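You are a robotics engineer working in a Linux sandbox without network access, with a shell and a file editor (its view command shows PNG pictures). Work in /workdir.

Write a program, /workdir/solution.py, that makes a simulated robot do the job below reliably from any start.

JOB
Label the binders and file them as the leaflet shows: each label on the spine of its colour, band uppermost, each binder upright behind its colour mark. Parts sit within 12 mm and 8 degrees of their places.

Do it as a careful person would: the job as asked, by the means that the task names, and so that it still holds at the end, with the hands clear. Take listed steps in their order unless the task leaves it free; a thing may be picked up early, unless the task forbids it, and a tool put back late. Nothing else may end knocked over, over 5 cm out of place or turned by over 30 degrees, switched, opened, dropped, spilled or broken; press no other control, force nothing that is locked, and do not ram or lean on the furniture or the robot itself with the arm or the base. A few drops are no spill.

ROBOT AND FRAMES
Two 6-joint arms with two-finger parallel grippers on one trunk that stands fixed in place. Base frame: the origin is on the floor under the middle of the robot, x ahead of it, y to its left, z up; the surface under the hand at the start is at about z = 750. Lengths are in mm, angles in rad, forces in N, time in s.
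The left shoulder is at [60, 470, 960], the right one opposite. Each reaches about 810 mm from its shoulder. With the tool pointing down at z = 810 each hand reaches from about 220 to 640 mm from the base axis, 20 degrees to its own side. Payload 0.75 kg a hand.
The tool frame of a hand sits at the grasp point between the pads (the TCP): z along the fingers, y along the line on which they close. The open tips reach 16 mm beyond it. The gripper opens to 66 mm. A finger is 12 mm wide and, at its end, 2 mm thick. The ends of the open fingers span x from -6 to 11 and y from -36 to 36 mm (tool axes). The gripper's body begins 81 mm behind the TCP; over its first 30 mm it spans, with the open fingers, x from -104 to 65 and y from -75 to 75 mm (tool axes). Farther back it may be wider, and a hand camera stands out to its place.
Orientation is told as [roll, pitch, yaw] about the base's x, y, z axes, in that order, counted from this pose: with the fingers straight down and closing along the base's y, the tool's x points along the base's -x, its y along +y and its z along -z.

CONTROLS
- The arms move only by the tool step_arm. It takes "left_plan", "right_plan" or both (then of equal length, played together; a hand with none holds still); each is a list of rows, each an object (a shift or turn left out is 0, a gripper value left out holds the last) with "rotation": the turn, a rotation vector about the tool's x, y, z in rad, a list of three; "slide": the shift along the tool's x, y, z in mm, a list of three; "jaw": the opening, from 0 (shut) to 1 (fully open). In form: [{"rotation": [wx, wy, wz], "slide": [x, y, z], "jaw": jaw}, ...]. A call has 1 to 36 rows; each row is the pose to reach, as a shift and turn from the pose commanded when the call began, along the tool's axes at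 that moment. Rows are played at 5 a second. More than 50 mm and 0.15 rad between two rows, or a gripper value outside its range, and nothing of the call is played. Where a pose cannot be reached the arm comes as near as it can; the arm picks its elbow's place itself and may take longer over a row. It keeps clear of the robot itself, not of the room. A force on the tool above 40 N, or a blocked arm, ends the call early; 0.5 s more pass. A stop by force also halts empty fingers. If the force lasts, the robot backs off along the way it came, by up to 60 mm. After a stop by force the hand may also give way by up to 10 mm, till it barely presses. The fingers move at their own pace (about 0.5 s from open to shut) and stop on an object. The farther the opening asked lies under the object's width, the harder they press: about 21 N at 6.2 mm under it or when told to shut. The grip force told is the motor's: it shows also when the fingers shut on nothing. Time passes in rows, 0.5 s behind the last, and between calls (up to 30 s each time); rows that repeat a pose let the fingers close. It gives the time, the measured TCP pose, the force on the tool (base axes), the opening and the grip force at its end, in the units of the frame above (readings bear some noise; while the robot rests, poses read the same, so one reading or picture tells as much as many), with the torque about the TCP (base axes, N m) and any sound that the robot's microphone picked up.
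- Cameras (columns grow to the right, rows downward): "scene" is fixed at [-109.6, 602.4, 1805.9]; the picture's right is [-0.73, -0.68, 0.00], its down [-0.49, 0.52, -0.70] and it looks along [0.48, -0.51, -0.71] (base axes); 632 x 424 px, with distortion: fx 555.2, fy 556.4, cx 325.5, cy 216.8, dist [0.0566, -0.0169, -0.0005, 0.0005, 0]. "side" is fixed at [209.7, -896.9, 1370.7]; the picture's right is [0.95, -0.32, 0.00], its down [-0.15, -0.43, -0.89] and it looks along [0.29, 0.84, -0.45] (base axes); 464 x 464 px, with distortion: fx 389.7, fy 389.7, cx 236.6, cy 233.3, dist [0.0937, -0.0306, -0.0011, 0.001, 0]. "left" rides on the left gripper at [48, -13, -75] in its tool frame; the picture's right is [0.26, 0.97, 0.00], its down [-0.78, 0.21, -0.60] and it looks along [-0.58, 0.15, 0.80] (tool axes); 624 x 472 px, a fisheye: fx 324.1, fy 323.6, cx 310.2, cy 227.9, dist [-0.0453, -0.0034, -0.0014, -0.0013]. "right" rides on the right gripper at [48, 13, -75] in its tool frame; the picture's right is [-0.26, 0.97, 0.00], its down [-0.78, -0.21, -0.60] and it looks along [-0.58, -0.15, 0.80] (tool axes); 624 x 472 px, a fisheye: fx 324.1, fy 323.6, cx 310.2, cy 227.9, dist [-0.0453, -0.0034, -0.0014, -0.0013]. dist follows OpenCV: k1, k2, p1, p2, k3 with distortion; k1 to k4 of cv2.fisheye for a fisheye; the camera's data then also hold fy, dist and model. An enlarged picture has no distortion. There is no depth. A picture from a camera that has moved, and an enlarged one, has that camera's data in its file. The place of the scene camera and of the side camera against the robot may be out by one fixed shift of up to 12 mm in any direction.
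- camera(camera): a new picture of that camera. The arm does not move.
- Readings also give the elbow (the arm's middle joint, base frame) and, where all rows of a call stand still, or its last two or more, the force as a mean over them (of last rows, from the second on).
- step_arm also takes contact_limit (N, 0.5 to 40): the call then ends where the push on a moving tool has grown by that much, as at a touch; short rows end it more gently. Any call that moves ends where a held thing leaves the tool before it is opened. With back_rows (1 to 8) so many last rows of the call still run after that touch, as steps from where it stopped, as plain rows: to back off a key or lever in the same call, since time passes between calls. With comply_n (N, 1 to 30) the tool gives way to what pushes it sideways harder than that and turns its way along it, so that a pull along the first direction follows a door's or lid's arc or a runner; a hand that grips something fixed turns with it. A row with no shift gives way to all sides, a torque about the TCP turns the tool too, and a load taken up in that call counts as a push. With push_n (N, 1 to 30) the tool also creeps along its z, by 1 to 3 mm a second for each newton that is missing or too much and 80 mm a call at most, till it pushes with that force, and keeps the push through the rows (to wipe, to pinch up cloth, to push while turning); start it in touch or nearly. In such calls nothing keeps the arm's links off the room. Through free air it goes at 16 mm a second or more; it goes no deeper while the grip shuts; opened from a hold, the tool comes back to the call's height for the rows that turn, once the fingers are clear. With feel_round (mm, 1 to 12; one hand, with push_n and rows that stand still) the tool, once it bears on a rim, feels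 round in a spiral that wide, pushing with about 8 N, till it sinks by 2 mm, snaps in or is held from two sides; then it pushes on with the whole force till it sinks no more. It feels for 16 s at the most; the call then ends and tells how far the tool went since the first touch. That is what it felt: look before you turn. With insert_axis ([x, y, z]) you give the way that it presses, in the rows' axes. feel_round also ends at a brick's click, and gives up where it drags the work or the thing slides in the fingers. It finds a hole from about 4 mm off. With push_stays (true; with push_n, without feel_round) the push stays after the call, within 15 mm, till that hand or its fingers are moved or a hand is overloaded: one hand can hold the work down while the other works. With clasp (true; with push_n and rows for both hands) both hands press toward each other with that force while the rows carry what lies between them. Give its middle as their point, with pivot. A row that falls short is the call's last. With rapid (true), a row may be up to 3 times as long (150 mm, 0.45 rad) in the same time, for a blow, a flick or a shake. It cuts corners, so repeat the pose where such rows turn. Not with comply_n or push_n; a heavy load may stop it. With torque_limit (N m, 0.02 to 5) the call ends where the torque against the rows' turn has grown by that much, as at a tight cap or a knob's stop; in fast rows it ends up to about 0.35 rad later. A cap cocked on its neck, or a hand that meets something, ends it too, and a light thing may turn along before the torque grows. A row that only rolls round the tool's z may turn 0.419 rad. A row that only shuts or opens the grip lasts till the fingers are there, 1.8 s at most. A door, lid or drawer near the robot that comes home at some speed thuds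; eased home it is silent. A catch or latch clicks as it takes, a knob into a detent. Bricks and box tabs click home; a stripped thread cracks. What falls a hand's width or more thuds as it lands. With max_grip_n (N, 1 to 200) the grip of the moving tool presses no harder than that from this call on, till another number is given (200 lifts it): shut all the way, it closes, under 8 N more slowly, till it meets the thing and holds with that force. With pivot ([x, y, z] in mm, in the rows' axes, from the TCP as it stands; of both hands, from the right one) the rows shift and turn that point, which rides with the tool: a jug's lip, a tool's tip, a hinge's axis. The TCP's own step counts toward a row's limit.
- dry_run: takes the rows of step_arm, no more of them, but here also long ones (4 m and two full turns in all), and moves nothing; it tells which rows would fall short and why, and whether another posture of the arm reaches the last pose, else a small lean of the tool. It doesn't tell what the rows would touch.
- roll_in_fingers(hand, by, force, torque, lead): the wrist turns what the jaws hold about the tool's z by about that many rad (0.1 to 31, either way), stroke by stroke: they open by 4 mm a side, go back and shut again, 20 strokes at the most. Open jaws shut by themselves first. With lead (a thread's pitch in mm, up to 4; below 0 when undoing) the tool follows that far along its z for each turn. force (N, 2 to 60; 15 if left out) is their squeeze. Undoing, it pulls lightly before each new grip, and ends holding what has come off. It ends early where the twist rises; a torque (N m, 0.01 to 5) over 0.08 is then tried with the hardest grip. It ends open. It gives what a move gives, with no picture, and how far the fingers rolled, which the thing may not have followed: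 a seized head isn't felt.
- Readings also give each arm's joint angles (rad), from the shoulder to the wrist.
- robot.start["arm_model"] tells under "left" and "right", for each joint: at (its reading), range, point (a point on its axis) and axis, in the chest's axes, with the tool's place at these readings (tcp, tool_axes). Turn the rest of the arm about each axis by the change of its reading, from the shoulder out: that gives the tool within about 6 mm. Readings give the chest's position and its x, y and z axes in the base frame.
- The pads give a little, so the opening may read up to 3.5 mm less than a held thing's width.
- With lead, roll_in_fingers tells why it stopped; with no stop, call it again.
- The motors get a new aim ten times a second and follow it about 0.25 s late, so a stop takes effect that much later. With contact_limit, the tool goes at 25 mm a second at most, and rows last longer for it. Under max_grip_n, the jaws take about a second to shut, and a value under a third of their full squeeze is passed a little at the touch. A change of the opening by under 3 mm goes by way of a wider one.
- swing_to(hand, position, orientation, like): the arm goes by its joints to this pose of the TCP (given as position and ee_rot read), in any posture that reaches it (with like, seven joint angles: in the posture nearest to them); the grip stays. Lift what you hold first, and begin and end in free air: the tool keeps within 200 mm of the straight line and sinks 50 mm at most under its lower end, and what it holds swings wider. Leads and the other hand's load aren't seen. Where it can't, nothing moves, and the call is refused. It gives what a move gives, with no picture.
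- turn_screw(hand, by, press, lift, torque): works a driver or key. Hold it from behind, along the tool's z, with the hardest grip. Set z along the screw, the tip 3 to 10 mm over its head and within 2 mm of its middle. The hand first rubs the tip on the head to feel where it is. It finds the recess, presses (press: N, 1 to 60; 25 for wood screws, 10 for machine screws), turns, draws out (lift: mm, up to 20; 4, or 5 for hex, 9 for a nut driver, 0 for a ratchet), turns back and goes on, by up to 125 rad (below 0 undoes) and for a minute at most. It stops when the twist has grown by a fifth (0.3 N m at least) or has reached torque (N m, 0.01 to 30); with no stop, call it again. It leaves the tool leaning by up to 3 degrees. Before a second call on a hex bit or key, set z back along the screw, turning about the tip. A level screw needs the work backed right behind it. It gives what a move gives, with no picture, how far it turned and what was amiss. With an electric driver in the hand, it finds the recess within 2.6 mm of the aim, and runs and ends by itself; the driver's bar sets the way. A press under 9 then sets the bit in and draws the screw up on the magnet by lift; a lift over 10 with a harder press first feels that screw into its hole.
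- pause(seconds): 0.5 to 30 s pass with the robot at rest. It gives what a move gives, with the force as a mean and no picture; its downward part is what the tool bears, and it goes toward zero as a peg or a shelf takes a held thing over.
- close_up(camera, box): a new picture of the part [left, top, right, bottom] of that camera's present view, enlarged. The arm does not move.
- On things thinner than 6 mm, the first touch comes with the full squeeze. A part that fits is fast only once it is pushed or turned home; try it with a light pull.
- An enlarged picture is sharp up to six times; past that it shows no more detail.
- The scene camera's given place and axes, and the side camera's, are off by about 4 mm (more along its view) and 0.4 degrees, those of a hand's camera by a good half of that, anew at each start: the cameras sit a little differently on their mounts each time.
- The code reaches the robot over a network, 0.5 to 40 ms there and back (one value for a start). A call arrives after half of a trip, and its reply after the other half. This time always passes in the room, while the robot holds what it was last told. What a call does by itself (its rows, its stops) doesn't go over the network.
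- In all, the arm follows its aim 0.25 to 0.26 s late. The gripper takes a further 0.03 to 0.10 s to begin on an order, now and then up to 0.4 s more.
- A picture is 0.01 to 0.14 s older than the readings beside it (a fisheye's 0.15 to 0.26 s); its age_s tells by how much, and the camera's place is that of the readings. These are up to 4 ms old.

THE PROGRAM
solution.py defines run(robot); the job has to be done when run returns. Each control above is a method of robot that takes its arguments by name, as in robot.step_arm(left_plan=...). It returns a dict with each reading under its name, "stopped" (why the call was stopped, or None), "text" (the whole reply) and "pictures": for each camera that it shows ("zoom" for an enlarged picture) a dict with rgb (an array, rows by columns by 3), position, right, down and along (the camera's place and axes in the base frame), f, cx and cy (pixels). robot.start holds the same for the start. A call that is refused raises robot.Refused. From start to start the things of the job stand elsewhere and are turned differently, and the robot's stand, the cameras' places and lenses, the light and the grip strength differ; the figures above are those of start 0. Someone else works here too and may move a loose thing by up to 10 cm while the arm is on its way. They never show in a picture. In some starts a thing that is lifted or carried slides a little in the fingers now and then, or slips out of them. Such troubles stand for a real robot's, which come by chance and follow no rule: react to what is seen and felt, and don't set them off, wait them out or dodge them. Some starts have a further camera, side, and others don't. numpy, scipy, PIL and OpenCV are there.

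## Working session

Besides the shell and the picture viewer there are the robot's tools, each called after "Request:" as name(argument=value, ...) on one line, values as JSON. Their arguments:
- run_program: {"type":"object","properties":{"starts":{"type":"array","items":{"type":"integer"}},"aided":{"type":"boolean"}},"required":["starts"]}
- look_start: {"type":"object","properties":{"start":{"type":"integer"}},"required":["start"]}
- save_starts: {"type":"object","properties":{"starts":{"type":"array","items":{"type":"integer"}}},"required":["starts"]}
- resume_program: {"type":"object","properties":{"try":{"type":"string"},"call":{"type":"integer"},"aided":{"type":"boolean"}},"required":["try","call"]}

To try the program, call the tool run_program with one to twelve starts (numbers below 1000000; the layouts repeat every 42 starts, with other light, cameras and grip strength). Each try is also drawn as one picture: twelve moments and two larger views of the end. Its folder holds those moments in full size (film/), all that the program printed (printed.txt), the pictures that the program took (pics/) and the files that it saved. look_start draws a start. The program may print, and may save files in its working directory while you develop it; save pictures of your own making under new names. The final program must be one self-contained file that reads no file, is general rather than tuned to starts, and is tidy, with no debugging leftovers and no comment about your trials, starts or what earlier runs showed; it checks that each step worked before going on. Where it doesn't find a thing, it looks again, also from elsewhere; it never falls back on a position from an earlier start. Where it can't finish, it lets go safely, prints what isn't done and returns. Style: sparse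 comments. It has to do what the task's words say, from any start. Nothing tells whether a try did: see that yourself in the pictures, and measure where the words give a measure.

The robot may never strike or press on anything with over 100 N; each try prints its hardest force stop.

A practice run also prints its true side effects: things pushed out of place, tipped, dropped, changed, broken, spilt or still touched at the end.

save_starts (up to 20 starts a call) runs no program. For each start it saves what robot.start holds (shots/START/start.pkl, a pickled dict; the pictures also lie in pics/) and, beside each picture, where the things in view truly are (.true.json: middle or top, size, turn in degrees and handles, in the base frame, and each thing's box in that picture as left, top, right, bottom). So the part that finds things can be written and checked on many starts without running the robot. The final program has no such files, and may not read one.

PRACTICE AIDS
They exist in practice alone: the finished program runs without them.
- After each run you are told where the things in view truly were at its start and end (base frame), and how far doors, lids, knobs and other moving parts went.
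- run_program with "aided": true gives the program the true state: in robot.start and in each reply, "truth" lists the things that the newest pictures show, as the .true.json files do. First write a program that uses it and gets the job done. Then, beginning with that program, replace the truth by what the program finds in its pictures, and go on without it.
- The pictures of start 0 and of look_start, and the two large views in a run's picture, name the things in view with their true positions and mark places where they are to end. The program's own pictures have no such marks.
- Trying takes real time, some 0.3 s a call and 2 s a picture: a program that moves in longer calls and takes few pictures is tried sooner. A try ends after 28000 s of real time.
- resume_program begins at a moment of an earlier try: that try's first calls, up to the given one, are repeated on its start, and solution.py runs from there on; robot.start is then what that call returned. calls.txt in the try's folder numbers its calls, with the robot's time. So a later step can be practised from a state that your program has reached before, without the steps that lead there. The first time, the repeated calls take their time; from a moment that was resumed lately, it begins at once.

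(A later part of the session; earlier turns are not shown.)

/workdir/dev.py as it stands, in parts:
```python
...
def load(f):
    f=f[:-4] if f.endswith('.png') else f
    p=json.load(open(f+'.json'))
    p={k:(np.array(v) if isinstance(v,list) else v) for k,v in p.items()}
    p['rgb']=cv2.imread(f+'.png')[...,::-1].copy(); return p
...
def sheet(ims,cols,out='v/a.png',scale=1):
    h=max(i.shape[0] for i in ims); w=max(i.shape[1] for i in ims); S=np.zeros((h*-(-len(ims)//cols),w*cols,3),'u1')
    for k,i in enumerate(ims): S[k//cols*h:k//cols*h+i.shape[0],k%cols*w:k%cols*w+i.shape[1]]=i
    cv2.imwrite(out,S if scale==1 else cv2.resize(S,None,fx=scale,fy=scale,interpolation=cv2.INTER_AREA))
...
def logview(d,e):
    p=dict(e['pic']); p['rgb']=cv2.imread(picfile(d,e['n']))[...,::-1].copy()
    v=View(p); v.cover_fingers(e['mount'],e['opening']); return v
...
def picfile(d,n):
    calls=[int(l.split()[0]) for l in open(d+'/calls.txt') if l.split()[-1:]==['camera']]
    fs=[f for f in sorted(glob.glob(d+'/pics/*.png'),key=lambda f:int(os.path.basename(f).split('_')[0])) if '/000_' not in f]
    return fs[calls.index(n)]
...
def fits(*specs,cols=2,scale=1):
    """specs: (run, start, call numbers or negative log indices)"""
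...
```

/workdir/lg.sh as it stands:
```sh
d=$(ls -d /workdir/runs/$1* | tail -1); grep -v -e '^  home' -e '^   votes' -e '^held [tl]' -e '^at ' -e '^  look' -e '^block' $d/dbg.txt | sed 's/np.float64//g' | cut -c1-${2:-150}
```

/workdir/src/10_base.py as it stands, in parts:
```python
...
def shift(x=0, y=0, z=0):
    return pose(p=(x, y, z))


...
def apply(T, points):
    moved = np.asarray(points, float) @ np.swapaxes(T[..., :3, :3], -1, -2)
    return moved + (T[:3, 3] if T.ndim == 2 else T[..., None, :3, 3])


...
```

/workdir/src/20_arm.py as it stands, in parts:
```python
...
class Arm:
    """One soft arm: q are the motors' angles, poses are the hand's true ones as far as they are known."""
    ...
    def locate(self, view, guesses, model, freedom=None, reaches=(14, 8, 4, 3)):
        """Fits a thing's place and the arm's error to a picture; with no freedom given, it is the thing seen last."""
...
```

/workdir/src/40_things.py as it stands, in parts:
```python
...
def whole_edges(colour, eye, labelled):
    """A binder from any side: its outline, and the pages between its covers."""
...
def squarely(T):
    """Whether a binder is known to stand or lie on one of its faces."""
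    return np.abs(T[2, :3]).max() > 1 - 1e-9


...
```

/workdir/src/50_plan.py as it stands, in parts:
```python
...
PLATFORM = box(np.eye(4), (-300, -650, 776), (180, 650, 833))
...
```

```bash
cd /workdir; bash lg.sh 049 150 | grep -v -e '^   search' -e '^played' | sed -n '/-- step 256/,$p' | head -90; cat src/50_plan.py | sed -n '/^def clasping/,/^def /p;/^def hoisted/,/^def /p'; grep -n "def clasp_choice" -A32 src/70_job.py
```

```text
-- step 256 
restand -1 
anyhow orange 91 0.51 0 [301.6 -26.4 761.1] [   0. -100.   -0.]  #260
!!!!! the orange binder is not where it was stepping>step>restand>raise_binder call 260 
   at l 415.2 [263.9 109.4 839.2]  F [-4.   3.4  3.5] o 66.0 0.0   
   at r 410.2 [ 331.7 -469.6 1178.3]  F [-3.7  0.7 -5.9] o 66.0 0.0   
-- step 260 
binder orange 21 13 0.12 13 4 0 | err [105.3  62.8] -118.7 #264
anyhow orange 133 0.88 0 [301.5 -16.5 761. ] [   0. -100.    0.]  #264
anyhow orange 108 1.0 1 [301.5 -16.3 761.1] [   0. -100.   -0.]  #267
anyhow orange 114 1.0 0 [299.9 -17.1 761. ] [   0. -100.    0.]  #270
anyhow orange 107 1.0 0 [300.6 -14.4 761.1] [  -0. -100.   -0.]  #273
anyhow orange 87 0.51 1 [298.1 -14.4 760.8] [   0.  -100.     0.1]  #276
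anyhow orange 96 1.0 0 [303.9 -15.2 760.9] [  -0. -100.    0.]  #279
found orange [303.9 -15.2 761. ] [   0. -100.    0.] [  0. -80. -80.   0.] 
   true ('orange binder', [299.0, -18.0, 761.0], -15.0, 90) 
-- step 279 
restand -1 
shove 1.0039662003237648 left [288.4 -55.3 787.3] [269.2 -70.2 787.3] [284.7 -30.1 761. ] -0.10304801322748183 
anyhow orange 98 1.0 0 [301.8 -18.2 761. ] [  -0. -100.   -0.]  #283
anyhow orange 78 1.0 0 [303.  -18.7 761.1] [  -0. -100.   -0.]  #286
touch l 478.9 [288.5 -59.8 788.1] e [ 1.  -1.   0.8] 0.3 F [-1.9  5.1  8.9] o 0.0 24.4   
shoved l 480.2 [277.3 -75.3 788.2] e [ 9.1 -1.7  0.9] 1.3 F [-3.5 14.   6.9] o 0.0 24.7   
anyhow orange 108 1.0 0 [292.2 -35.2 761. ] [   0. -100.    0.]  #297
   turned -0.3603891198481512 
   true ('orange binder', [289.0, -34.0, 761.0], -15.0, 90) 
-- step 297 
restand -1 
anyhow orange 103 0.88 0 [294.  -41.9 761.1] [  -0.2 -100.    -0.1]  #301
beside l 500.9 [335.2  78.3 786.4] e [-0.6  0.8 -0.7] 0.4 F [-2.8  2.9  3.1] o 66.0 0.1   
anyhow orange 152 0.74 1 [288.4 -33.7 760.8] [  -0.1 -100.     0.1]  #308
beside r 510.6 [ 328.3 -153.5  787.4] e [0.8 0.4 0.4] 0.2 F [-2.8 -0.4  1.4] o 66.0 0.0   
overhang 73 0.41 [305.6 -41.  839. ] [-3.  16.9]  #316
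   true ('orange binder', [288.0, -38.0, 761.0], -16.0, 90) 
anyhow orange 42 0.15 0 [275.3 -43.6 834. ] [ -0.   0. 100.]  #323
anyhow orange 42 0.23 0 [292.9 -35.7 834. ] [ -0.  -0. 100.]  #326
anyhow orange 16 0.08 0 [293.5 -37.7 834. ] [ -0.  -0. 100.]  #329
!!!!! the orange binder is not where it was stepping>step>restand>raise_binder call 329 
   at l 531.1 [ 331.3  427.8 1169.2]  F [-0.7 -1.1 -4.2] o 66.0 0.1   
   at r 542.3 [ 480.7 -166.4 1132.3]  F [-13.8  -4.9  -6. ] o 66.0 0.2   
-- step 329 
binder orange 21 16 0.1 5 10 0 | err [47.6 43.4] -116.1 #332
anyhow orange 113 0.7 1 [287.1 -33.7 760.8] [  -0.  -100.     0.1]  #332
anyhow orange 91 1.0 0 [287.  -37.9 761. ] [  -0. -100.   -0.]  #335
anyhow orange 90 1.0 0 [287.1 -40.3 761. ] [  -0. -100.    0.]  #338
anyhow orange 147 0.79 0 [285.  -37.3 761. ] [   0. -100.   -0.]  #341
anyhow orange 128 1.0 0 [289.6 -39.9 761.1] [   0. -100.   -0.]  #344
found orange [289.6 -39.9 761. ] [   0. -100.   -0.] [  0. -72. -80.   0.] 
   true ('orange binder', [288.0, -38.0, 761.0], -16.0, 90) 
-- step 344 
restand -1 
anyhow orange 100 0.66 1 [292.1 -39.1 761. ] [   0.1 -100.     0. ]  #348
beside l 583.0 [335.   80.2 788.2] e [0.4 0.1 1.2] 0.2 F [-0.2 -0.7  3.6] o 66.0 0.1   
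anyhow orange 128 0.99 0 [287.9 -38.  761. ] [  -0. -100.   -0.]  #355
beside r 592.6 [ 330.7 -154.8  790.7] e [0.3 0.7 0.7] 0.1 F [1.2 1.3 2.2] o 66.0 0.0   
overhang 29 0.18 [249.5 -50.4 843.7] [  2.9 -23.3]  #365
   true ('orange binder', [289.0, -38.0, 761.0], -16.0, 90) 
anyhow orange 21 0.08 0 [284.4 -48.  834. ] [ -0.  -0. 100.]  #372
anyhow orange 13 0.06 1 [305.1 -48.3 834. ] [ -0.   0. 100.]  #375
anyhow orange 12 0.06 0 [270.6 -40.1 834. ] [  0.   0. 100.]  #378
!!!!! the orange binder is not where it was stepping>step>restand>raise_binder call 378 
   at l 613.1 [ 331.6  428.9 1168.7]  F [ 0.  -1.2 -4.2] o 66.0 0.0   
   at r 626.6 [ 102.9   -1.8 1132.3]  F [-0.4 12.7  6.5] o 66.0 0.1   
-- step 378 
binder orange 21 14 0.13 6 9 0 | err [186.3  74. ] -35.6 #381
anyhow orange 158 0.85 0 [294.4 -38.1 761. ] [  -0. -100.   -0.]  #381
anyhow orange 158 0.87 0 [293.  -36.7 761. ] [   0. -100.    0.]  #384
anyhow orange 97 0.96 0 [293.5 -38.3 760.9] [   0. -100.    0.]  #387
anyhow orange 165 0.85 1 [295.2 -39.8 760.8] [   0.  -100.     0.1]  #390
anyhow orange 174 0.66 1 [295.4 -37.2 760.8] [   0.1 -100.     0.1]  #393
found orange [295.4 -37.2 761. ] [   0. -100.    0.] [  0. -80. -71.   0.] 
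   true ('orange binder', [289.0, -38.0, 761.0], -16.0, 90) 
-- step 393 
restand -1 
anyhow orange 89 0.51 0 [290.8 -47.5 761. ] [   0.1 -100.    -0. ]  #397
!!!!! the orange binder is not where it was stepping>step>restand>raise_binder call 397 
   at l 658.0 [258.6  90.8 837.3]  F [ 0.9 -0.6  2.8] o 66.0 0.1   
   at r 653.1 [ 331.9 -469.9 1176. ]  F [-4.7  0.5 -5.8] o 66.0 0.1   
-- step 397 
binder orange 21 46 0.63 2 37 0 | err [204.1 215.4] -74.7 #401
anyhow orange 151 1.0 0 [294.9 -40.2 761. ] [ -0.1 100.   -0. ]  #401
anyhow orange 90 1.0 0 [294.3 -38.2 761.1] [  0. 100.  -0.]  #404
anyhow orange 105 1.0 1 [293.3 -36.3 761.1] [  -0. -100.   -0.]  #407
anyhow orange 92 0.49 1 [287.6 -39.  760.9] [  -0.  -100.     0.1]  #410
anyhow orange 111 1.0 0 [296.4 -37.2 761. ] [  -0.1 -100.    -0. ]  #413
anyhow orange 99 0.52 0 [286.3 -39.6 760.9] [  -0.  -100.     0.1]  #416
anyhow orange 178 0.65 2 [283.3 -38.7 760.8] [  -0.1 -100.     0.2]  #419
found orange [283.3 -38.7 761. ] [   0. -100.   -0.] [  0. -80. -86.   0.] 
   true ('orange binder', [289.0, -38.0, 761.0], -16.0, 90) 
-- step 419 
def clasping(binder, end, lean, spin, off):
    """Pose of the open hand with the end of its lower pad this far off one end of a flat binder, near the spine."""
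    outward = end * binder[:3, 0]
    R = rot(2, np.arctan2(outward[1], outward[0])) @ rot(1, lean) @ rot(2, spin) @ DOWN
    lower = -np.sign(R[2, 1])
    away = outward * off if off > 0 else R[:, 1] * lower * off
    return pose(R, apply(binder, (111 * end, 0, -20)) + away) @ TIP @ shift(y=-33 * lower)


def hoisted(binder, T, height):
def hoisted(binder, T, height):
    """Where a clasping hand is once the binder hangs over its own middle."""
    return shift(*(height - 11) * Z - 64 * binder[:3, 2]) @ T


ENTRIES = ([(-98, 92), (-80, 48)], [(-84, 142), (-60, 87), (-40, 50)], [(-14, 209), (-14, 127), (-14, 52)])


def entry_poses(holder, k, entry):
185:    def clasp_choice(self, colour, binder, arm):
186-        """How this hand presses on its end of a flat binder."""
187-        boxes = self.obstacles((colour,))
188-        end = np.sign(binder[1, 0] * SHOULDER[arm.side][1])
189-        ways = [(end, lean, spin) for lean in (0.65, 0.5, 0.85) for spin in np.radians([70, 110, -70, -110, 50, 130, -50, -130])]
190-
191-        def room(way):
192-            T = clasping(binder, *way, 14)
193-            reach = comfort(arm, [lifted(T, 50), T, hoisted(binder, T, 165)], boxes, 66, fingers=False)
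194-            return reach if reach <= 0 else min(reach, finger_gap(T, 66, boxes[1:]) / 15)
195-
196-        return first_good((room(way), k / 150, way) for k, way in enumerate(ways))
197-
198-    def raising_room(self, colour, binder):
199-        room = min(abs(binder[1, 0]) * 4 - 2, binder_room(binder, self.obstacles((colour,))) + 0.3)
200-        for arm in self.arms.values():
201-            if room > 0:
202-                room = min(room, self.clasp_choice(colour, binder, arm)[0])
203-        return room
204-
205-    def raising_distances(self, colour, walls):
206-        """For each pose of the grid of lying poses, how long the way is to one from which the binder can be raised."""
207-        face = pose(rot(0, np.copysign(np.pi / 2, self.binders[colour][2, 1]))) @ inv(MIDDLE)
208-        x, y, yaw = np.moveaxis(np.indices(LYING_COUNTS), 0, -1).reshape(-1, 3).T * LYING_STEPS[:, None] + LYING_FIRST[:, None]
209-        T = np.tile(np.eye(4), (len(x), 1, 1))
210-        T[:, :3, :3], T[:, 0, 3], T[:, 1, 3], T[:, 2, 3] = rot(2, yaw), x, y, TABLE + 11
211-        T = T @ face
212-        free, rooms = gaps(apply(T, BINDER_OUTLINE), 0, walls).min(1), np.zeros(len(T))
213-        for k in np.nonzero((free > 3) & (np.abs(np.sin(yaw)) > 0.8) & (np.abs(x - 340) < 72) & (np.abs(y + 70) < 260))[0]:
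214-            rooms[k] = self.raising_room(colour, T[k])
215-        left = np.where(rooms > np.clip(0.6 * rooms.max(), 0.1, 0.45), 0, 1e4).reshape(LYING_COUNTS)
216-        toll = 1 + np.maximum(3 - free, 0).reshape(LYING_COUNTS) / 4
217-        toll[[0, -1]] = toll[:, [0, -1]] = 60
```

View /workdir/runs/049_start27/film.png

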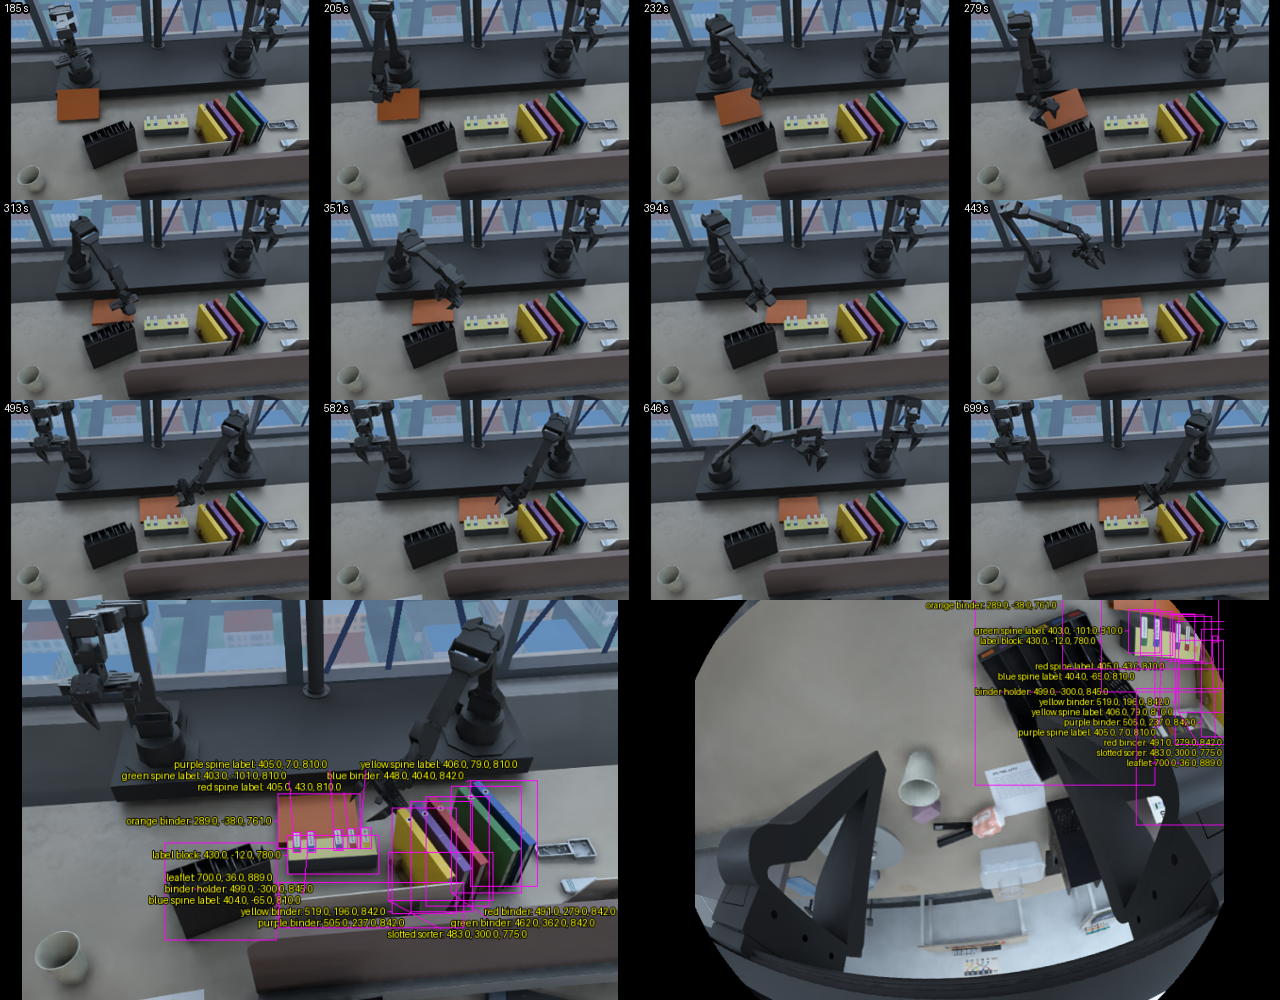

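```bash
cd /workdir; cat src/90_dbg.py; cat dev.py | head -70; ls runs/049_start27 | head -30; ls runs/049_start27/pics | head -5
```

```text
import pickle, time
np.set_printoptions(precision=1, suppress=True, linewidth=170)
def truth(r): return {t['name']:t for t in r.get('truth',[])}
def show(A,tag='',goal=None):
    r,h=A.reply,A.side
    extra=[l for l in r['text'].split('\n') if not l.startswith(('t:','left_','right_','chest','left joints','right joints','stopped'))]
    e='' if goal is None else f"e {A.pose[:3,3]-goal[:3,3]} {np.degrees(apart(A.pose,goal)[1]):.1f}"
    DBG(tag,h[0],r['t'],A.pose[:3,3],e,'F',A.force,'o',A.opening,r[h+'_finger_force'],(r['stopped'] or '')[:90],extra or '')
OUT=open('dbg.txt','w') if __name__!='__main__' and 'workdir' not in __import__('os').getcwd()[-8:] else None; LOG=[]; TRUE={}; VERBOSE=True
def DBG(*a,view=None,fit=None,arm=None,name=None):
    extra=''
    if view is not None:
        LOG.append(dict(tag=a,pic={k:v for k,v in view.lens.items() if k!='rgb'},n=getattr(view,'n',None),side=arm.side,q=arm.q,error=arm.error.copy(),doubt=arm.doubt.copy(),opening=arm.opening,mount=arm.mount,load=arm.load,place=fit.place,x=fit.x,edges=fit.edges.astype('f4'),shown=fit.shown,agree=fit.agree,true=dict(TRUE),name=name))
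        t=TRUE.get(name)
        if t: extra=f"| err {fit.place[:2,3]-t['centre'][:2]} {np.degrees(wrap(yaw_of(fit.place)-np.radians(t['yaw']+(0 if 'holder' in name else 90)))):.1f}"
        extra+=f" #{view.n}"
    print(*a,extra,file=OUT,flush=True)
class Spy:
    def __init__(s,robot): s.r=robot; s.start=robot.start; s.Refused=robot.Refused; s.n=0; s.drop=None; TRUE.update(truth(robot.start))
    def __getattr__(s,k):
        def call(**kw):
            s.n+=1
            if k=='step_arm' and s.drop and s.drop(kw):
                side=[p for p in kw if p.endswith('_plan')][0]; rows=kw[side]; cut=int(s.at*(len(rows)-1)); s.drop=None
                rows=[dict(r) for r in rows[:cut+2]]
                for r in rows[cut:]: r['jaw']=0.55
                s.r.step_arm(**{side:rows}); s.n+=1
                r=s.r.step_arm(**{side:[{'jaw':0}]*3}); r['stopped']='the held thing left the tool'; DBG('DROPPED',s.n); return r
            r=getattr(s.r,k)(**kw)
            if k=='camera':
                TRUE.update(truth(r))
                for p in r['pictures'].values(): p['n']=s.n
            return r
        return call
View.n=property(lambda v:v.lens.get('n'))
def tell(*names):
    DBG('   true',*[(n,TRUE[n]['centre'],TRUE[n]['yaw'],TRUE[n]['tilt']) for n in names if n in TRUE])
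def dump(): pickle.dump(LOG,open('log.pkl','wb'))
def snapshot(S,name):
    import copy
    st={k:v for k,v in S.__dict__.items() if k not in('robot','arms','left','right','seen_by') and not callable(v)}
    st['arms']={k:{a:b for a,b in A.__dict__.items() if a not in('robot','reply')} for k,A in S.arms.items()}
    st['seen_by']={k:A.side for k,A in S.seen_by.items()}; st['n']=S.robot.n
    pickle.dump(st,open(name,'wb'))
def note(S,e):
    import traceback
    where='>'.join(f.name for f in traceback.extract_tb(e.__traceback__)[1:])
    DBG('!!!!!',e,where,'call',S.robot.n); print('!',S.robot.n,e,where[5:60])
    for A in S.arms.values(): show(A,'   at')
    S.trouble=(type(e).__name__,{k:(v.side if k=='arm' else v) for k,v in e.__dict__.items()})
    snapshot(S,f'state{S.robot.n}.pkl'); del S.trouble
import json,glob,os,sys
for _f in sorted(glob.glob('/workdir/src/[1-9][05]_*.py')): exec(compile(open(_f).read(),_f,'exec'))
def project0(p,P):
    d=np.atleast_2d(P)-p['position']; x,y,z=d@p['right'],d@p['down'],d@p['along']
    if p.get('model')=='fisheye':
        r=np.hypot(x,y)+1e-9; t=np.arctan2(r,z); k=p['dist']; g=t*(1+k[0]*t**2+k[1]*t**4+k[2]*t**6+k[3]*t**8)/r; u,v=x*g,y*g
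    else:
        u,v=x/z,y/z
        if 'dist' in p:
            k=p['dist']; r2=u*u+v*v; g=1+k[0]*r2+k[1]*r2**2+k[4]*r2**3
            u,v=u*g+2*k[2]*u*v+k[3]*(r2+2*u*u),v*g+k[2]*(r2+2*v*v)+2*k[3]*u*v
    return np.c_[p['f']*u+p['cx'],p.get('fy',p['f'])*v+p['cy']]
def load(f):
    f=f[:-4] if f.endswith('.png') else f
    p=json.load(open(f+'.json'))
    p={k:(np.array(v) if isinstance(v,list) else v) for k,v in p.items()}
    p['rgb']=cv2.imread(f+'.png')[...,::-1].copy(); return p
def rectify(p,T,xr,yr,s,grid=10,gamma=1):
    A,B=np.meshgrid(np.arange(xr[0],xr[1],1/s),np.arange(yr[1],yr[0],-1/s))
    P=np.c_[A.ravel(),B.ravel(),0*A.ravel()]@T[:3,:3].T+T[:3,3]
    u=project0(p,P).astype('f4').reshape(*A.shape,2)
    im=cv2.remap(p['rgb'],u[...,0],u[...,1],cv2.INTER_CUBIC)[...,::-1]
    im=(255*(im/255.)**gamma).astype('u1').copy()
    if grid:
      for x in range(int(np.ceil(xr[0]/grid)*grid),xr[1],grid):
        c=int(round((x-xr[0])*s)); im[::6,c]=(255,255,0); cv2.putText(im,str(x),(c+1,im.shape[0]-4),0,.33,(255,255,255),1)
      for y in range(int(np.ceil(yr[0]/grid)*grid),yr[1],grid):
        c=min(int(round((yr[1]-y)*s)),im.shape[0]-1); im[c,::6]=(255,255,0); cv2.putText(im,str(y),(1,c-1),0,.33,(255,255,255),1)
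    return im
def truths(s):
    T={}
    for f in glob.glob(f'/workdir/shots/{s}/pics/*.true.json'):
        for t in json.load(open(f))['things']: T[t['name']]=t
    return T
def sheet(ims,cols,out='v/a.png',scale=1):
    h=max(i.shape[0] for i in ims); w=max(i.shape[1] for i in ims); S=np.zeros((h*-(-len(ims)//cols),w*cols,3),'u1')
    for k,i in enumerate(ims): S[k//cols*h:k//cols*h+i.shape[0],k%cols*w:k%cols*w+i.shape[1]]=i
    cv2.imwrite(out,S if scale==1 else cv2.resize(S,None,fx=scale,fy=scale,interpolation=cv2.INTER_AREA))
def overlay(v,T,E,f=None,s=1,gamma=.7,im=None):
    if im is None: im=cv2.resize((255*(v.lens['rgb'][...,::-1]/255.)**gamma).astype('u1'),None,fx=s,fy=s,interpolation=cv2.INTER_CUBIC)
    for k,u in enumerate(v.project(apply(T,E[:,:3]))):
        if f is None or f.shown[k]: cv2.circle(im,tuple(((u+.5)*s).astype(int)),1 if s>1 else 0,(0,255,0) if f is None or f.agree[k] else (255,0,255),-1 if s>1 else 2)
    return im
def logview(d,e):
    p=dict(e['pic']); p['rgb']=cv2.imread(picfile(d,e['n']))[...,::-1].copy()
    v=View(p); v.cover_fingers(e['mount'],e['opening']); return v
def trueplace(t,n):
    if 'holder' in n: return flat(*t['centre'][:2],750,np.radians(t['yaw']))
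    return flat(*t['centre'][:2],BLOCK_TOP if 'block' in n else t['foot_top_z'][1],np.radians(t['yaw']+90))

def picfile(d,n):
    calls=[int(l.split()[0]) for l in open(d+'/calls.txt') if l.split()[-1:]==['camera']]
    fs=[f for f in sorted(glob.glob(d+'/pics/*.png'),key=lambda f:int(os.path.basename(f).split('_')[0])) if '/000_' not in f]
    return fs[calls.index(n)]
def fitview(d,e,s=1):
    v=logview(d,e)
    class F: shown=e['shown']; agree=e['agree']
    x=e['x'] if len(e['x'])==15 else np.zeros(15)
    T=shift(*(e['error']+x[:9])[6:])@fk(e['side'],e['q']+(e['error']+x[:9])[:6])
    im=overlay(v,inv(T@e['mount'])@e['place'],e['edges'],F,s)
    cv2.putText(im,f"{d.split('start')[1]} #{e['n']} "+' '.join(str(t) for t in e['tag'][:5]),(5,15),0,.5,(255,255,255),1); return im
def fits(*specs,cols=2,scale=1):
    """specs: (run, start, call numbers or negative log indices)"""
    ims=[]
    for r,s,*ns in specs:
        d=glob.glob(f'/workdir/runs/{r:03d}_start{s}*')[0] if not os.path.exists(f'/workdir/runs/{r:03d}_start{s}') else f'/workdir/runs/{r:03d}_start{s}'
        L=pickle.load(open(d+'/log.pkl','rb'))
        for n in ns:
            es=[L[n]] if n<0 else [e for e in L if e['n']==n][:1]
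            ims+= [fitview(d,e) for e in es] or [cv2.imread(picfile(d,n))]
calls.txt
dbg.txt
film
film.png
log.pkl
pics
printed.txt
solution.py
state260.pkl
state329.pkl
state378.pkl
state397.pkl
state423.pkl
step140.pkl
step146.pkl
step159.pkl
step168.pkl
step181.pkl
step187.pkl
step200.pkl
step213.pkl
step231.pkl
step244.pkl
step256.pkl
step260.pkl
step279.pkl
step297.pkl
step329.pkl
step344.pkl
step378.pkl
170_right.json
170_right.png
174_right.json
174_right.png
177_right.json
```

```bash
cd /workdir; head -3 runs/049_start27/calls.txt; python3 - <<'E'
exec(open('dev.py').read())
fits((49,27,260,276,301,308),cols=2)
E
```

```text
1 0.7 s swing_to
2 3.5 s step_arm
3 5.6 s step_arm
```

View /workdir/v/a.png

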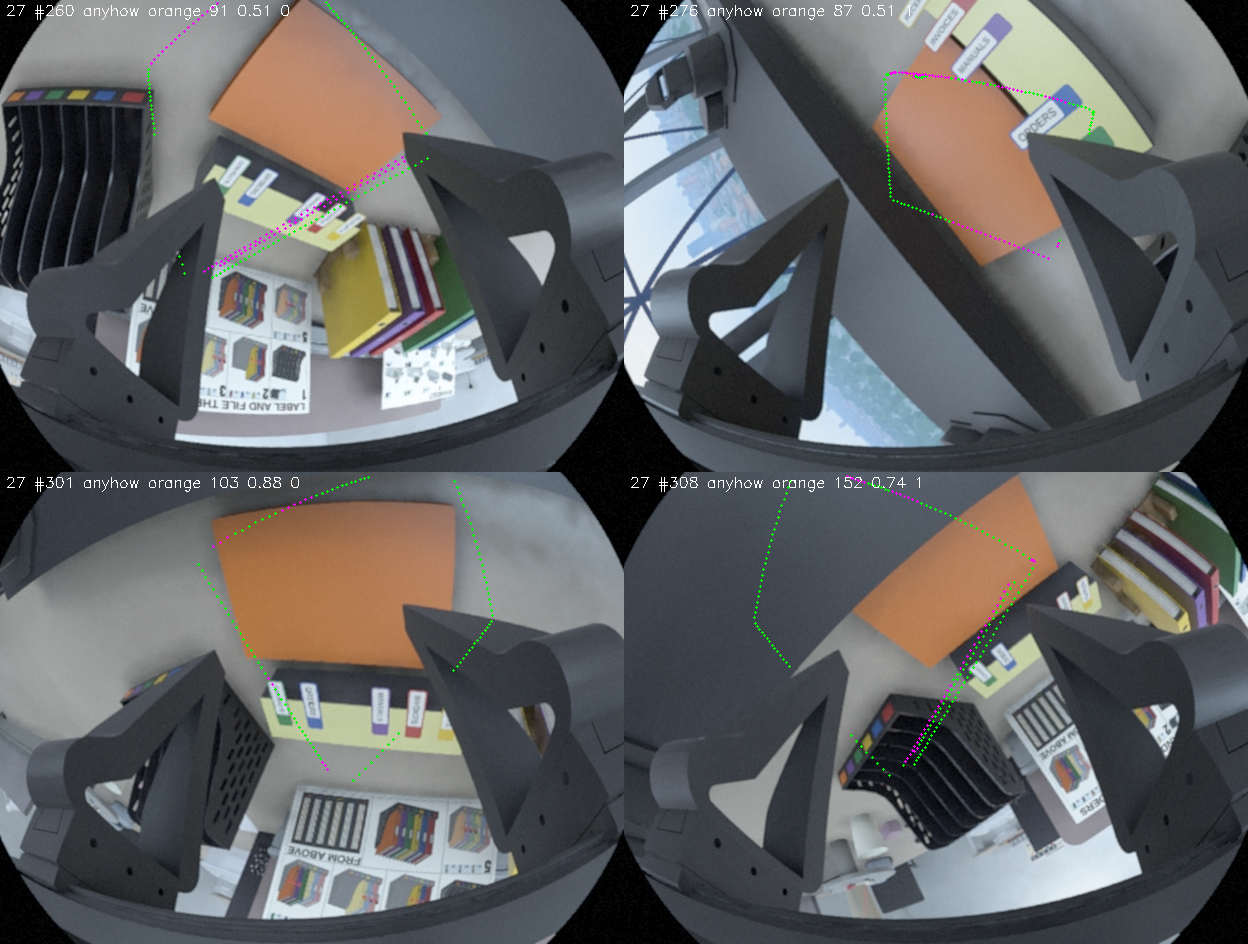

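```bash
cd /workdir; sed -i 's/return fs\[calls.index(n)\]/return fs[calls.index(n)-len(calls)]/' dev.py; ls runs/049_start27/pics/*.png | wc -l; grep -c camera runs/049_start27/calls.txt; python3 - <<'E'
exec(open('dev.py').read())
fits((49,27,260,276,301,308),cols=2,scale=0.8)
E
```

```text
66
90
```

View /workdir/v/a.png

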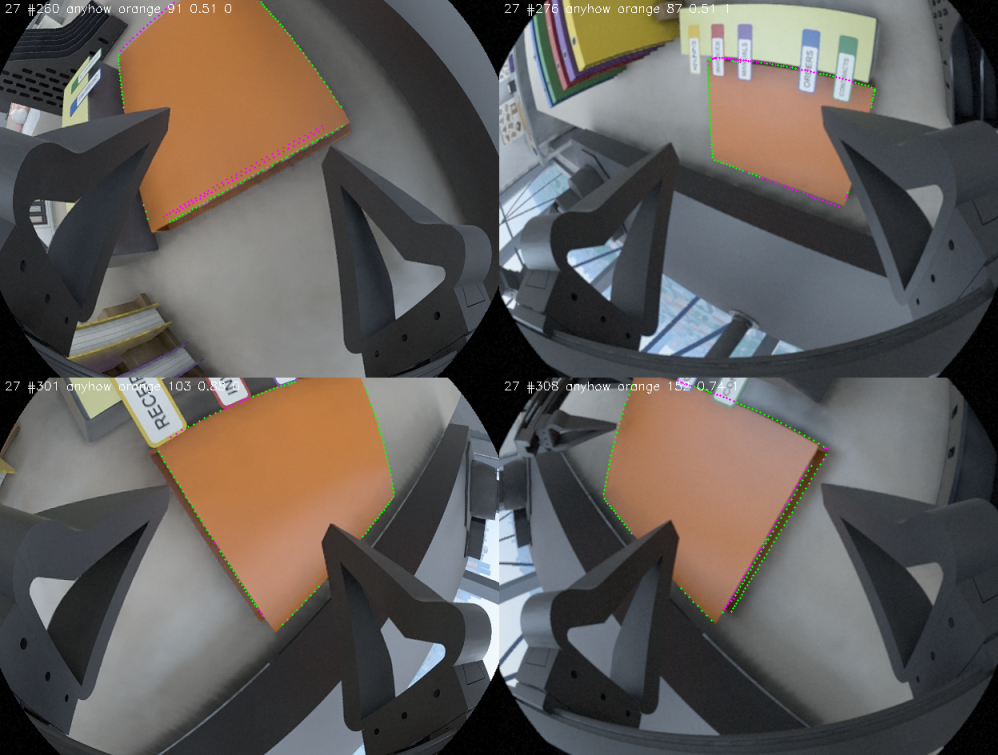

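```bash
cd /workdir; cat /tmp/sub.py; cat /tmp/g6.py; cat exp_res.py; sed -n '/^def whole_edges/,/^def /p' src/40_things.py; cat src/30_vision.py | sed -n '/    def fit/,/^def /p' | head -80
```

```text
def sub(f,a,b,n=1):
    f='/workdir/src/'+[x for x in __import__('os').listdir('/workdir/src') if x.startswith(str(f))][0]
    s=open(f).read(); assert s.count(a)>=1,(f,a); open(f,'w').write(s.replace(a,b) if n==0 else s.replace(a,b,n))
def between(f,a,b,new):
    f='/workdir/src/'+[x for x in __import__('os').listdir('/workdir/src') if x.startswith(str(f))][0]
    s=open(f).read(); i=s.index(a); j=s.index(b,i+1) if b else len(s); open(f,'w').write(s[:i]+new+s[j:])
exec(open('/tmp/g5.py').read().split("if __name__=='__main__':\n  ims")[0])
def rs(run,s,name):
    import shutil; d=f'/workdir/runs/{run:03d}_start{s}/'; shutil.copy(d+name+'.pkl',d+'state0.pkl'); return restore(run,s,0)
def restore(robot,path):
    st=pickle.load(open(path,'rb')); J=Job(Spy(robot)); J.robot.n=st['n']
    J.robot.start=dict(robot.start,pictures=pickle.load(open('/workdir/shots/0/start.pkl','rb'))['pictures'])
    for A in st['arms'].values(): A['waiting']=False
    for k,v in st.items():
        if k=='arms':
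            for side,d in v.items(): J.arms[side].__dict__.update(d)
        elif k=='seen_by': J.seen_by={a:J.arms[b] for a,b in v.items()}
        elif k!='n': setattr(J,k,v)
    return J
def whole_edges(colour, eye, labelled):
    """A binder from any side: its outline, and the pages between its covers."""
    edges = binder_edges(colour, eye, labelled=labelled)
    for rim in (TOP, FORE, BOTTOM):
        if apply(inv(RIMS[rim]), eye)[2] > 0:
            near_rim = (apply(inv(RIMS[rim]), edges[:, :3])[:, 2] > -0.5) & (edges[:, 1] * eye[1] > 121)
            edges = np.vstack([edges[~near_rim], *page_edges(colour, eye, rim)])
    return edges


def telling_edges(colour, eye, labelled):
    def fit(self, edges, place, spread, reaches=(14, 8, 4, 3)):
        """Fits the numbers x, of covariance spread about 0, for which place(x) lays the edges on the picture."""
        x, prior = np.zeros(len(spread)), inv(spread)
        nudges = np.diag(np.sqrt(np.diag(spread))) * 1e-3
        for reach in reaches:
            targets, normals, shown, found = self.trace(place(x), edges, reach)

            def misses(values):
                return ((targets - self.project(apply(place(values), edges[:, :3]))) * normals).sum(1)

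            for width in (reach / 1.5, reach / 3, reach / 4):
                miss = misses(x)
                slope = np.stack([(miss - misses(x + n)) / n.sum() for n in nudges], 1)
                weights = found / (1 + (miss / width) ** 2) ** 2 / 6
                information = slope.T @ (slope * weights[:, None]) + prior
                x = x + np.linalg.solve(information, slope.T @ (weights * miss) - prior @ x)
        agree = found & (np.abs(misses(x)) < 1.3)
        return Fit(x, inv(information), shown, agree)


class Fit:
    def __init__(self, x, spread, shown, agree):
        self.x, self.spread, self.shown, self.agree = x, spread, shown, agree
        self.count = int(agree.sum())
        self.share = self.count / max(1, shown.sum())


def nudged(x):
```

```bash
cd /workdir; cat > /tmp/h1.py <<'E'
exec(open('/workdir/dev.py').read())
import pickle
d='/workdir/runs/049_start27'; L=pickle.load(open(d+'/log.pkl','rb'))
ims=[]
for n in (260,301,308,348,355,397):
    e=[e for e in L if e['n']==n and e['tag'][0]=='anyhow'][0]
    v=logview(d,e)
    A=Arm.__new__(Arm); A.side=e['side']; A.q=e['q']; A.error=e['error']; A.doubt=e['doubt']; A.mount=e['mount']
    place=e['place']; t=e['true']['orange binder']['centre']
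    for g in [np.eye(4)]+[shift(x,0,z) for x,z in ((12,0),(-12,0),(0,12),(0,-12))]:
        P=place@g
        for doubt,reaches in ((10,(14,8,4)),):
            upward=np.abs(P[2,:3]).round()*squarely(P)
            freedom=np.r_[np.where(upward,0.7,doubt),np.where(upward==squarely(P),doubt/130,0.004)]
            f=A.locate(v,[P],lambda T,eye:(whole_edges('orange',eye,True),[PLATFORM]),freedom,reaches)
        print(n,g[[0,2],3],f.count,round(f.share,2),round(f.merit),apply(f.place,(0,0,-84))-t)
    im=cv2.imread(picfile(d,n)); ims.append((255*(im/255.)**.6).astype('u1'))
sheet([cv2.resize(ims[0][180:400,180:480],None,fx=2,fy=2),cv2.resize(ims[1][80:340,130:430],None,fx=2,fy=2)],2)
E
python3 /tmp/h1.py; sed -n '/^def page_edges/,/^def /p;/^def binder_edges/,/^def /p' src/40_things.py; sed -n '/    def trace/,/    def fit/p' src/30_vision.py; sed -n '/    def likeness/,/    def /p' src/30_vision.py
```

```text
260 [0. 0.] 107 0.6 65 [ 2.6 -9.1  0. ]
260 [12.  0.] 106 1.0 106 [ 2.4 -0.6  0.6]
260 [-12.   0.] 106 0.6 63 [  2.7 -11.5   1. ]
260 [ 0. 12.] 75 0.4 29 [  9.4 -20.2 -24. ]
260 [  0. -12.] 77 0.4 31 [ 19.5 -19.8 -24.4]
301 [0. 0.] 99 0.85 84 [ 3.8 -7.3 -0.1]
301 [12.  0.] 99 0.53 52 [ 3.4 -9.2  0.6]
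301 [-12.   0.] 104 0.9 94 [ 4.2 -1.1  0.7]
301 [ 0. 12.] 98 0.84 82 [ 6.7 -7.4  0.5]
301 [  0. -12.] 97 0.6 58 [ 1.3 -7.1 -0.4]
308 [0. 0.] 152 0.74 113 [-0.3  0.3 -1.3]
308 [12.  0.] 116 0.86 100 [-0.  -1.6 -2.2]
308 [-12.   0.] 114 0.55 63 [-0.2  8.7 -2.7]
308 [ 0. 12.] 149 0.77 114 [ 3.5  0.2 -0.5]
308 [  0. -12.] 130 0.53 68 [-9.2  1.5 -4.6]
348 [0. 0.] 109 1.0 109 [ 5.9 -2.3  1.8]
348 [12.  0.] 99 0.55 54 [ 5.2 -8.8  0.9]
348 [-12.   0.] 109 1.0 109 [ 6.2 -0.6  1.2]
348 [ 0. 12.] 108 0.99 107 [ 9.3 -2.6  2. ]
348 [  0. -12.] 73 0.46 33 [-5.1 -3.  -1.8]
355 [0. 0.] 128 0.99 127 [-0.4  0.4 -0.6]
355 [12.  0.] 88 0.67 59 [ 1.2 -8.5 -1.7]
355 [-12.   0.] 87 0.69 60 [-2.7  9.9  1.4]
355 [ 0. 12.] 128 0.99 127 [ 2.2  0.5 -0.6]
355 [  0. -12.] 128 0.99 127 [-3.1  0.2 -0.7]
397 [0. 0.] 106 0.6 64 [ 1.7 -9.5 -1.4]
397 [12.  0.] 108 1.0 108 [ 1.8 -1.  -0.6]
397 [-12.   0.] 106 0.6 64 [  1.6 -11.8  -0.5]
397 [ 0. 12.] 66 0.35 22 [  7.8 -21.  -24. ]
397 [  0. -12.] 72 0.38 27 [ 18.  -20.5 -24.8]
def binder_edges(colour, eye, depth=168, labelled=False):
    """The outline of the coloured faces that show from the eye, down to a depth behind the spine, and the spine's marks."""
    paler = -LAB[colour] * (0, 1, 1)
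    parts = [np.zeros((0, 15))]
    if eye[2] > 0:
        parts += [spine_marks(colour, labelled), outline(-111, 111, -11, 11, paler, '-x +x', 2)]
    for side in (1, -1):
        y, shows = 11 * side, eye[1] * side > 11
        if shows != (eye[2] > 0):
            parts.append(edge((-109, y, 0), (109, y, 0), side * Y + Z * shows, paler))
        if shows and depth > 160:
            parts.append(edge((-109, y, -168), (109, y, -168), -Z, paler, 6))
        for end in (1, -1):
            if eye[0] * end > 111:
                parts.append(edge((111 * end, y, -2), (111 * end, y, 2 - depth), end * X if shows else side * Y, paler))
            elif shows:
                parts.append(edge((111 * end, y, -2), (111 * end, y, 2 - depth), end * X, paler, 6))
    return np.vstack(parts)


def top_edges(colour, eye, rims=False):
def page_edges(colour, eye, rim):
    """Where the pages meet the covers, if the eye sees into this rim."""
    _, y, z = apply(inv(RIMS[rim]), eye)
    half, sunk = DEPTHS[rim - 1] / 2 - 14, 8 if rim == FORE else 4
    return [moved(RIMS[rim] @ shift(0, 8.8 * side, -sunk * (y * side < 8.8)),
                  edge(-half * X, half * X, -side * Y, LAB['white'] - LAB[colour]))
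            for side in (1, -1) if abs(y) * sunk < 13 * z]


def whole_edges(colour, eye, labelled):
    def trace(self, T, edges, reach):
        """Where each edge sample shows: pixels, normals, which are in view and which were found."""
        points = apply(T, edges[:, :3])
        pixels = self.project(points)
        along, outward = (self.project(points + 0.2 * edges[:, k:k + 3] @ T[:3, :3].T) - pixels for k in (3, 6))
        normals = along[:, ::-1] * (-1, 1) / (norm(along, axis=1)[:, None] + 1e-9)
        normals *= np.sign((normals * outward).sum(1))[:, None]
        steps = np.arange(-reach - 1.5, reach + 1.6, 0.5)
        lines = pixels[:, None] + steps[:, None] * normals[:, None]
        colours = sample(self.lab, lines)
        change = colours[:, 4:] - colours[:, :-4]
        match = (change * edges[:, None, 9:12]).sum(2)
        match *= np.clip(1.6 * match / (norm(change, axis=2) + 1e-6), 0, 1) * sample(self.clear, lines[:, 2:-2])
        steps = steps[2:-2]
        peak = np.argmax((np.sqrt(np.maximum(match, 0)) * np.exp(-0.5 * (steps / reach) ** 2))[:, 1:-1], 1) + 1
        before, top, after = (match[np.arange(len(peak)), peak + k] for k in (-1, 0, 1))
        offset = steps[peak] + 0.25 * np.clip((before - after) / np.minimum(before - 2 * top + after, -1e-6), -2, 2)
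        shown = self.shows(T, edges)
        return pixels + offset[:, None] * normals, normals, shown, shown & (top > 2.5)

    def fit(self, edges, place, spread, reaches=(14, 8, 4, 3)):
    def likeness(self, kind):
        light, a, b = np.moveaxis(self.lab, -1, 0)
        chroma = np.hypot(a, b)
        if kind == 'dark':
            usual = np.percentile(light[self.clear > 0], 75)
            return np.clip((0.68 - light / usual) / 0.2, 0, 1) * np.clip((18 - chroma) / 6, 0, 1)
        off = wrap(np.arctan2(b, a) - np.radians(TINTS[kind][2]))
        width = np.radians({'blue': 13, 'purple': 13, 'green': 28}.get(kind, 20))
        return np.clip((chroma - 11) / 9, 0, 1) * np.exp(-(off / width) ** 4)

    def search(self, camera, patches, guesses, grain, keep=4):
```

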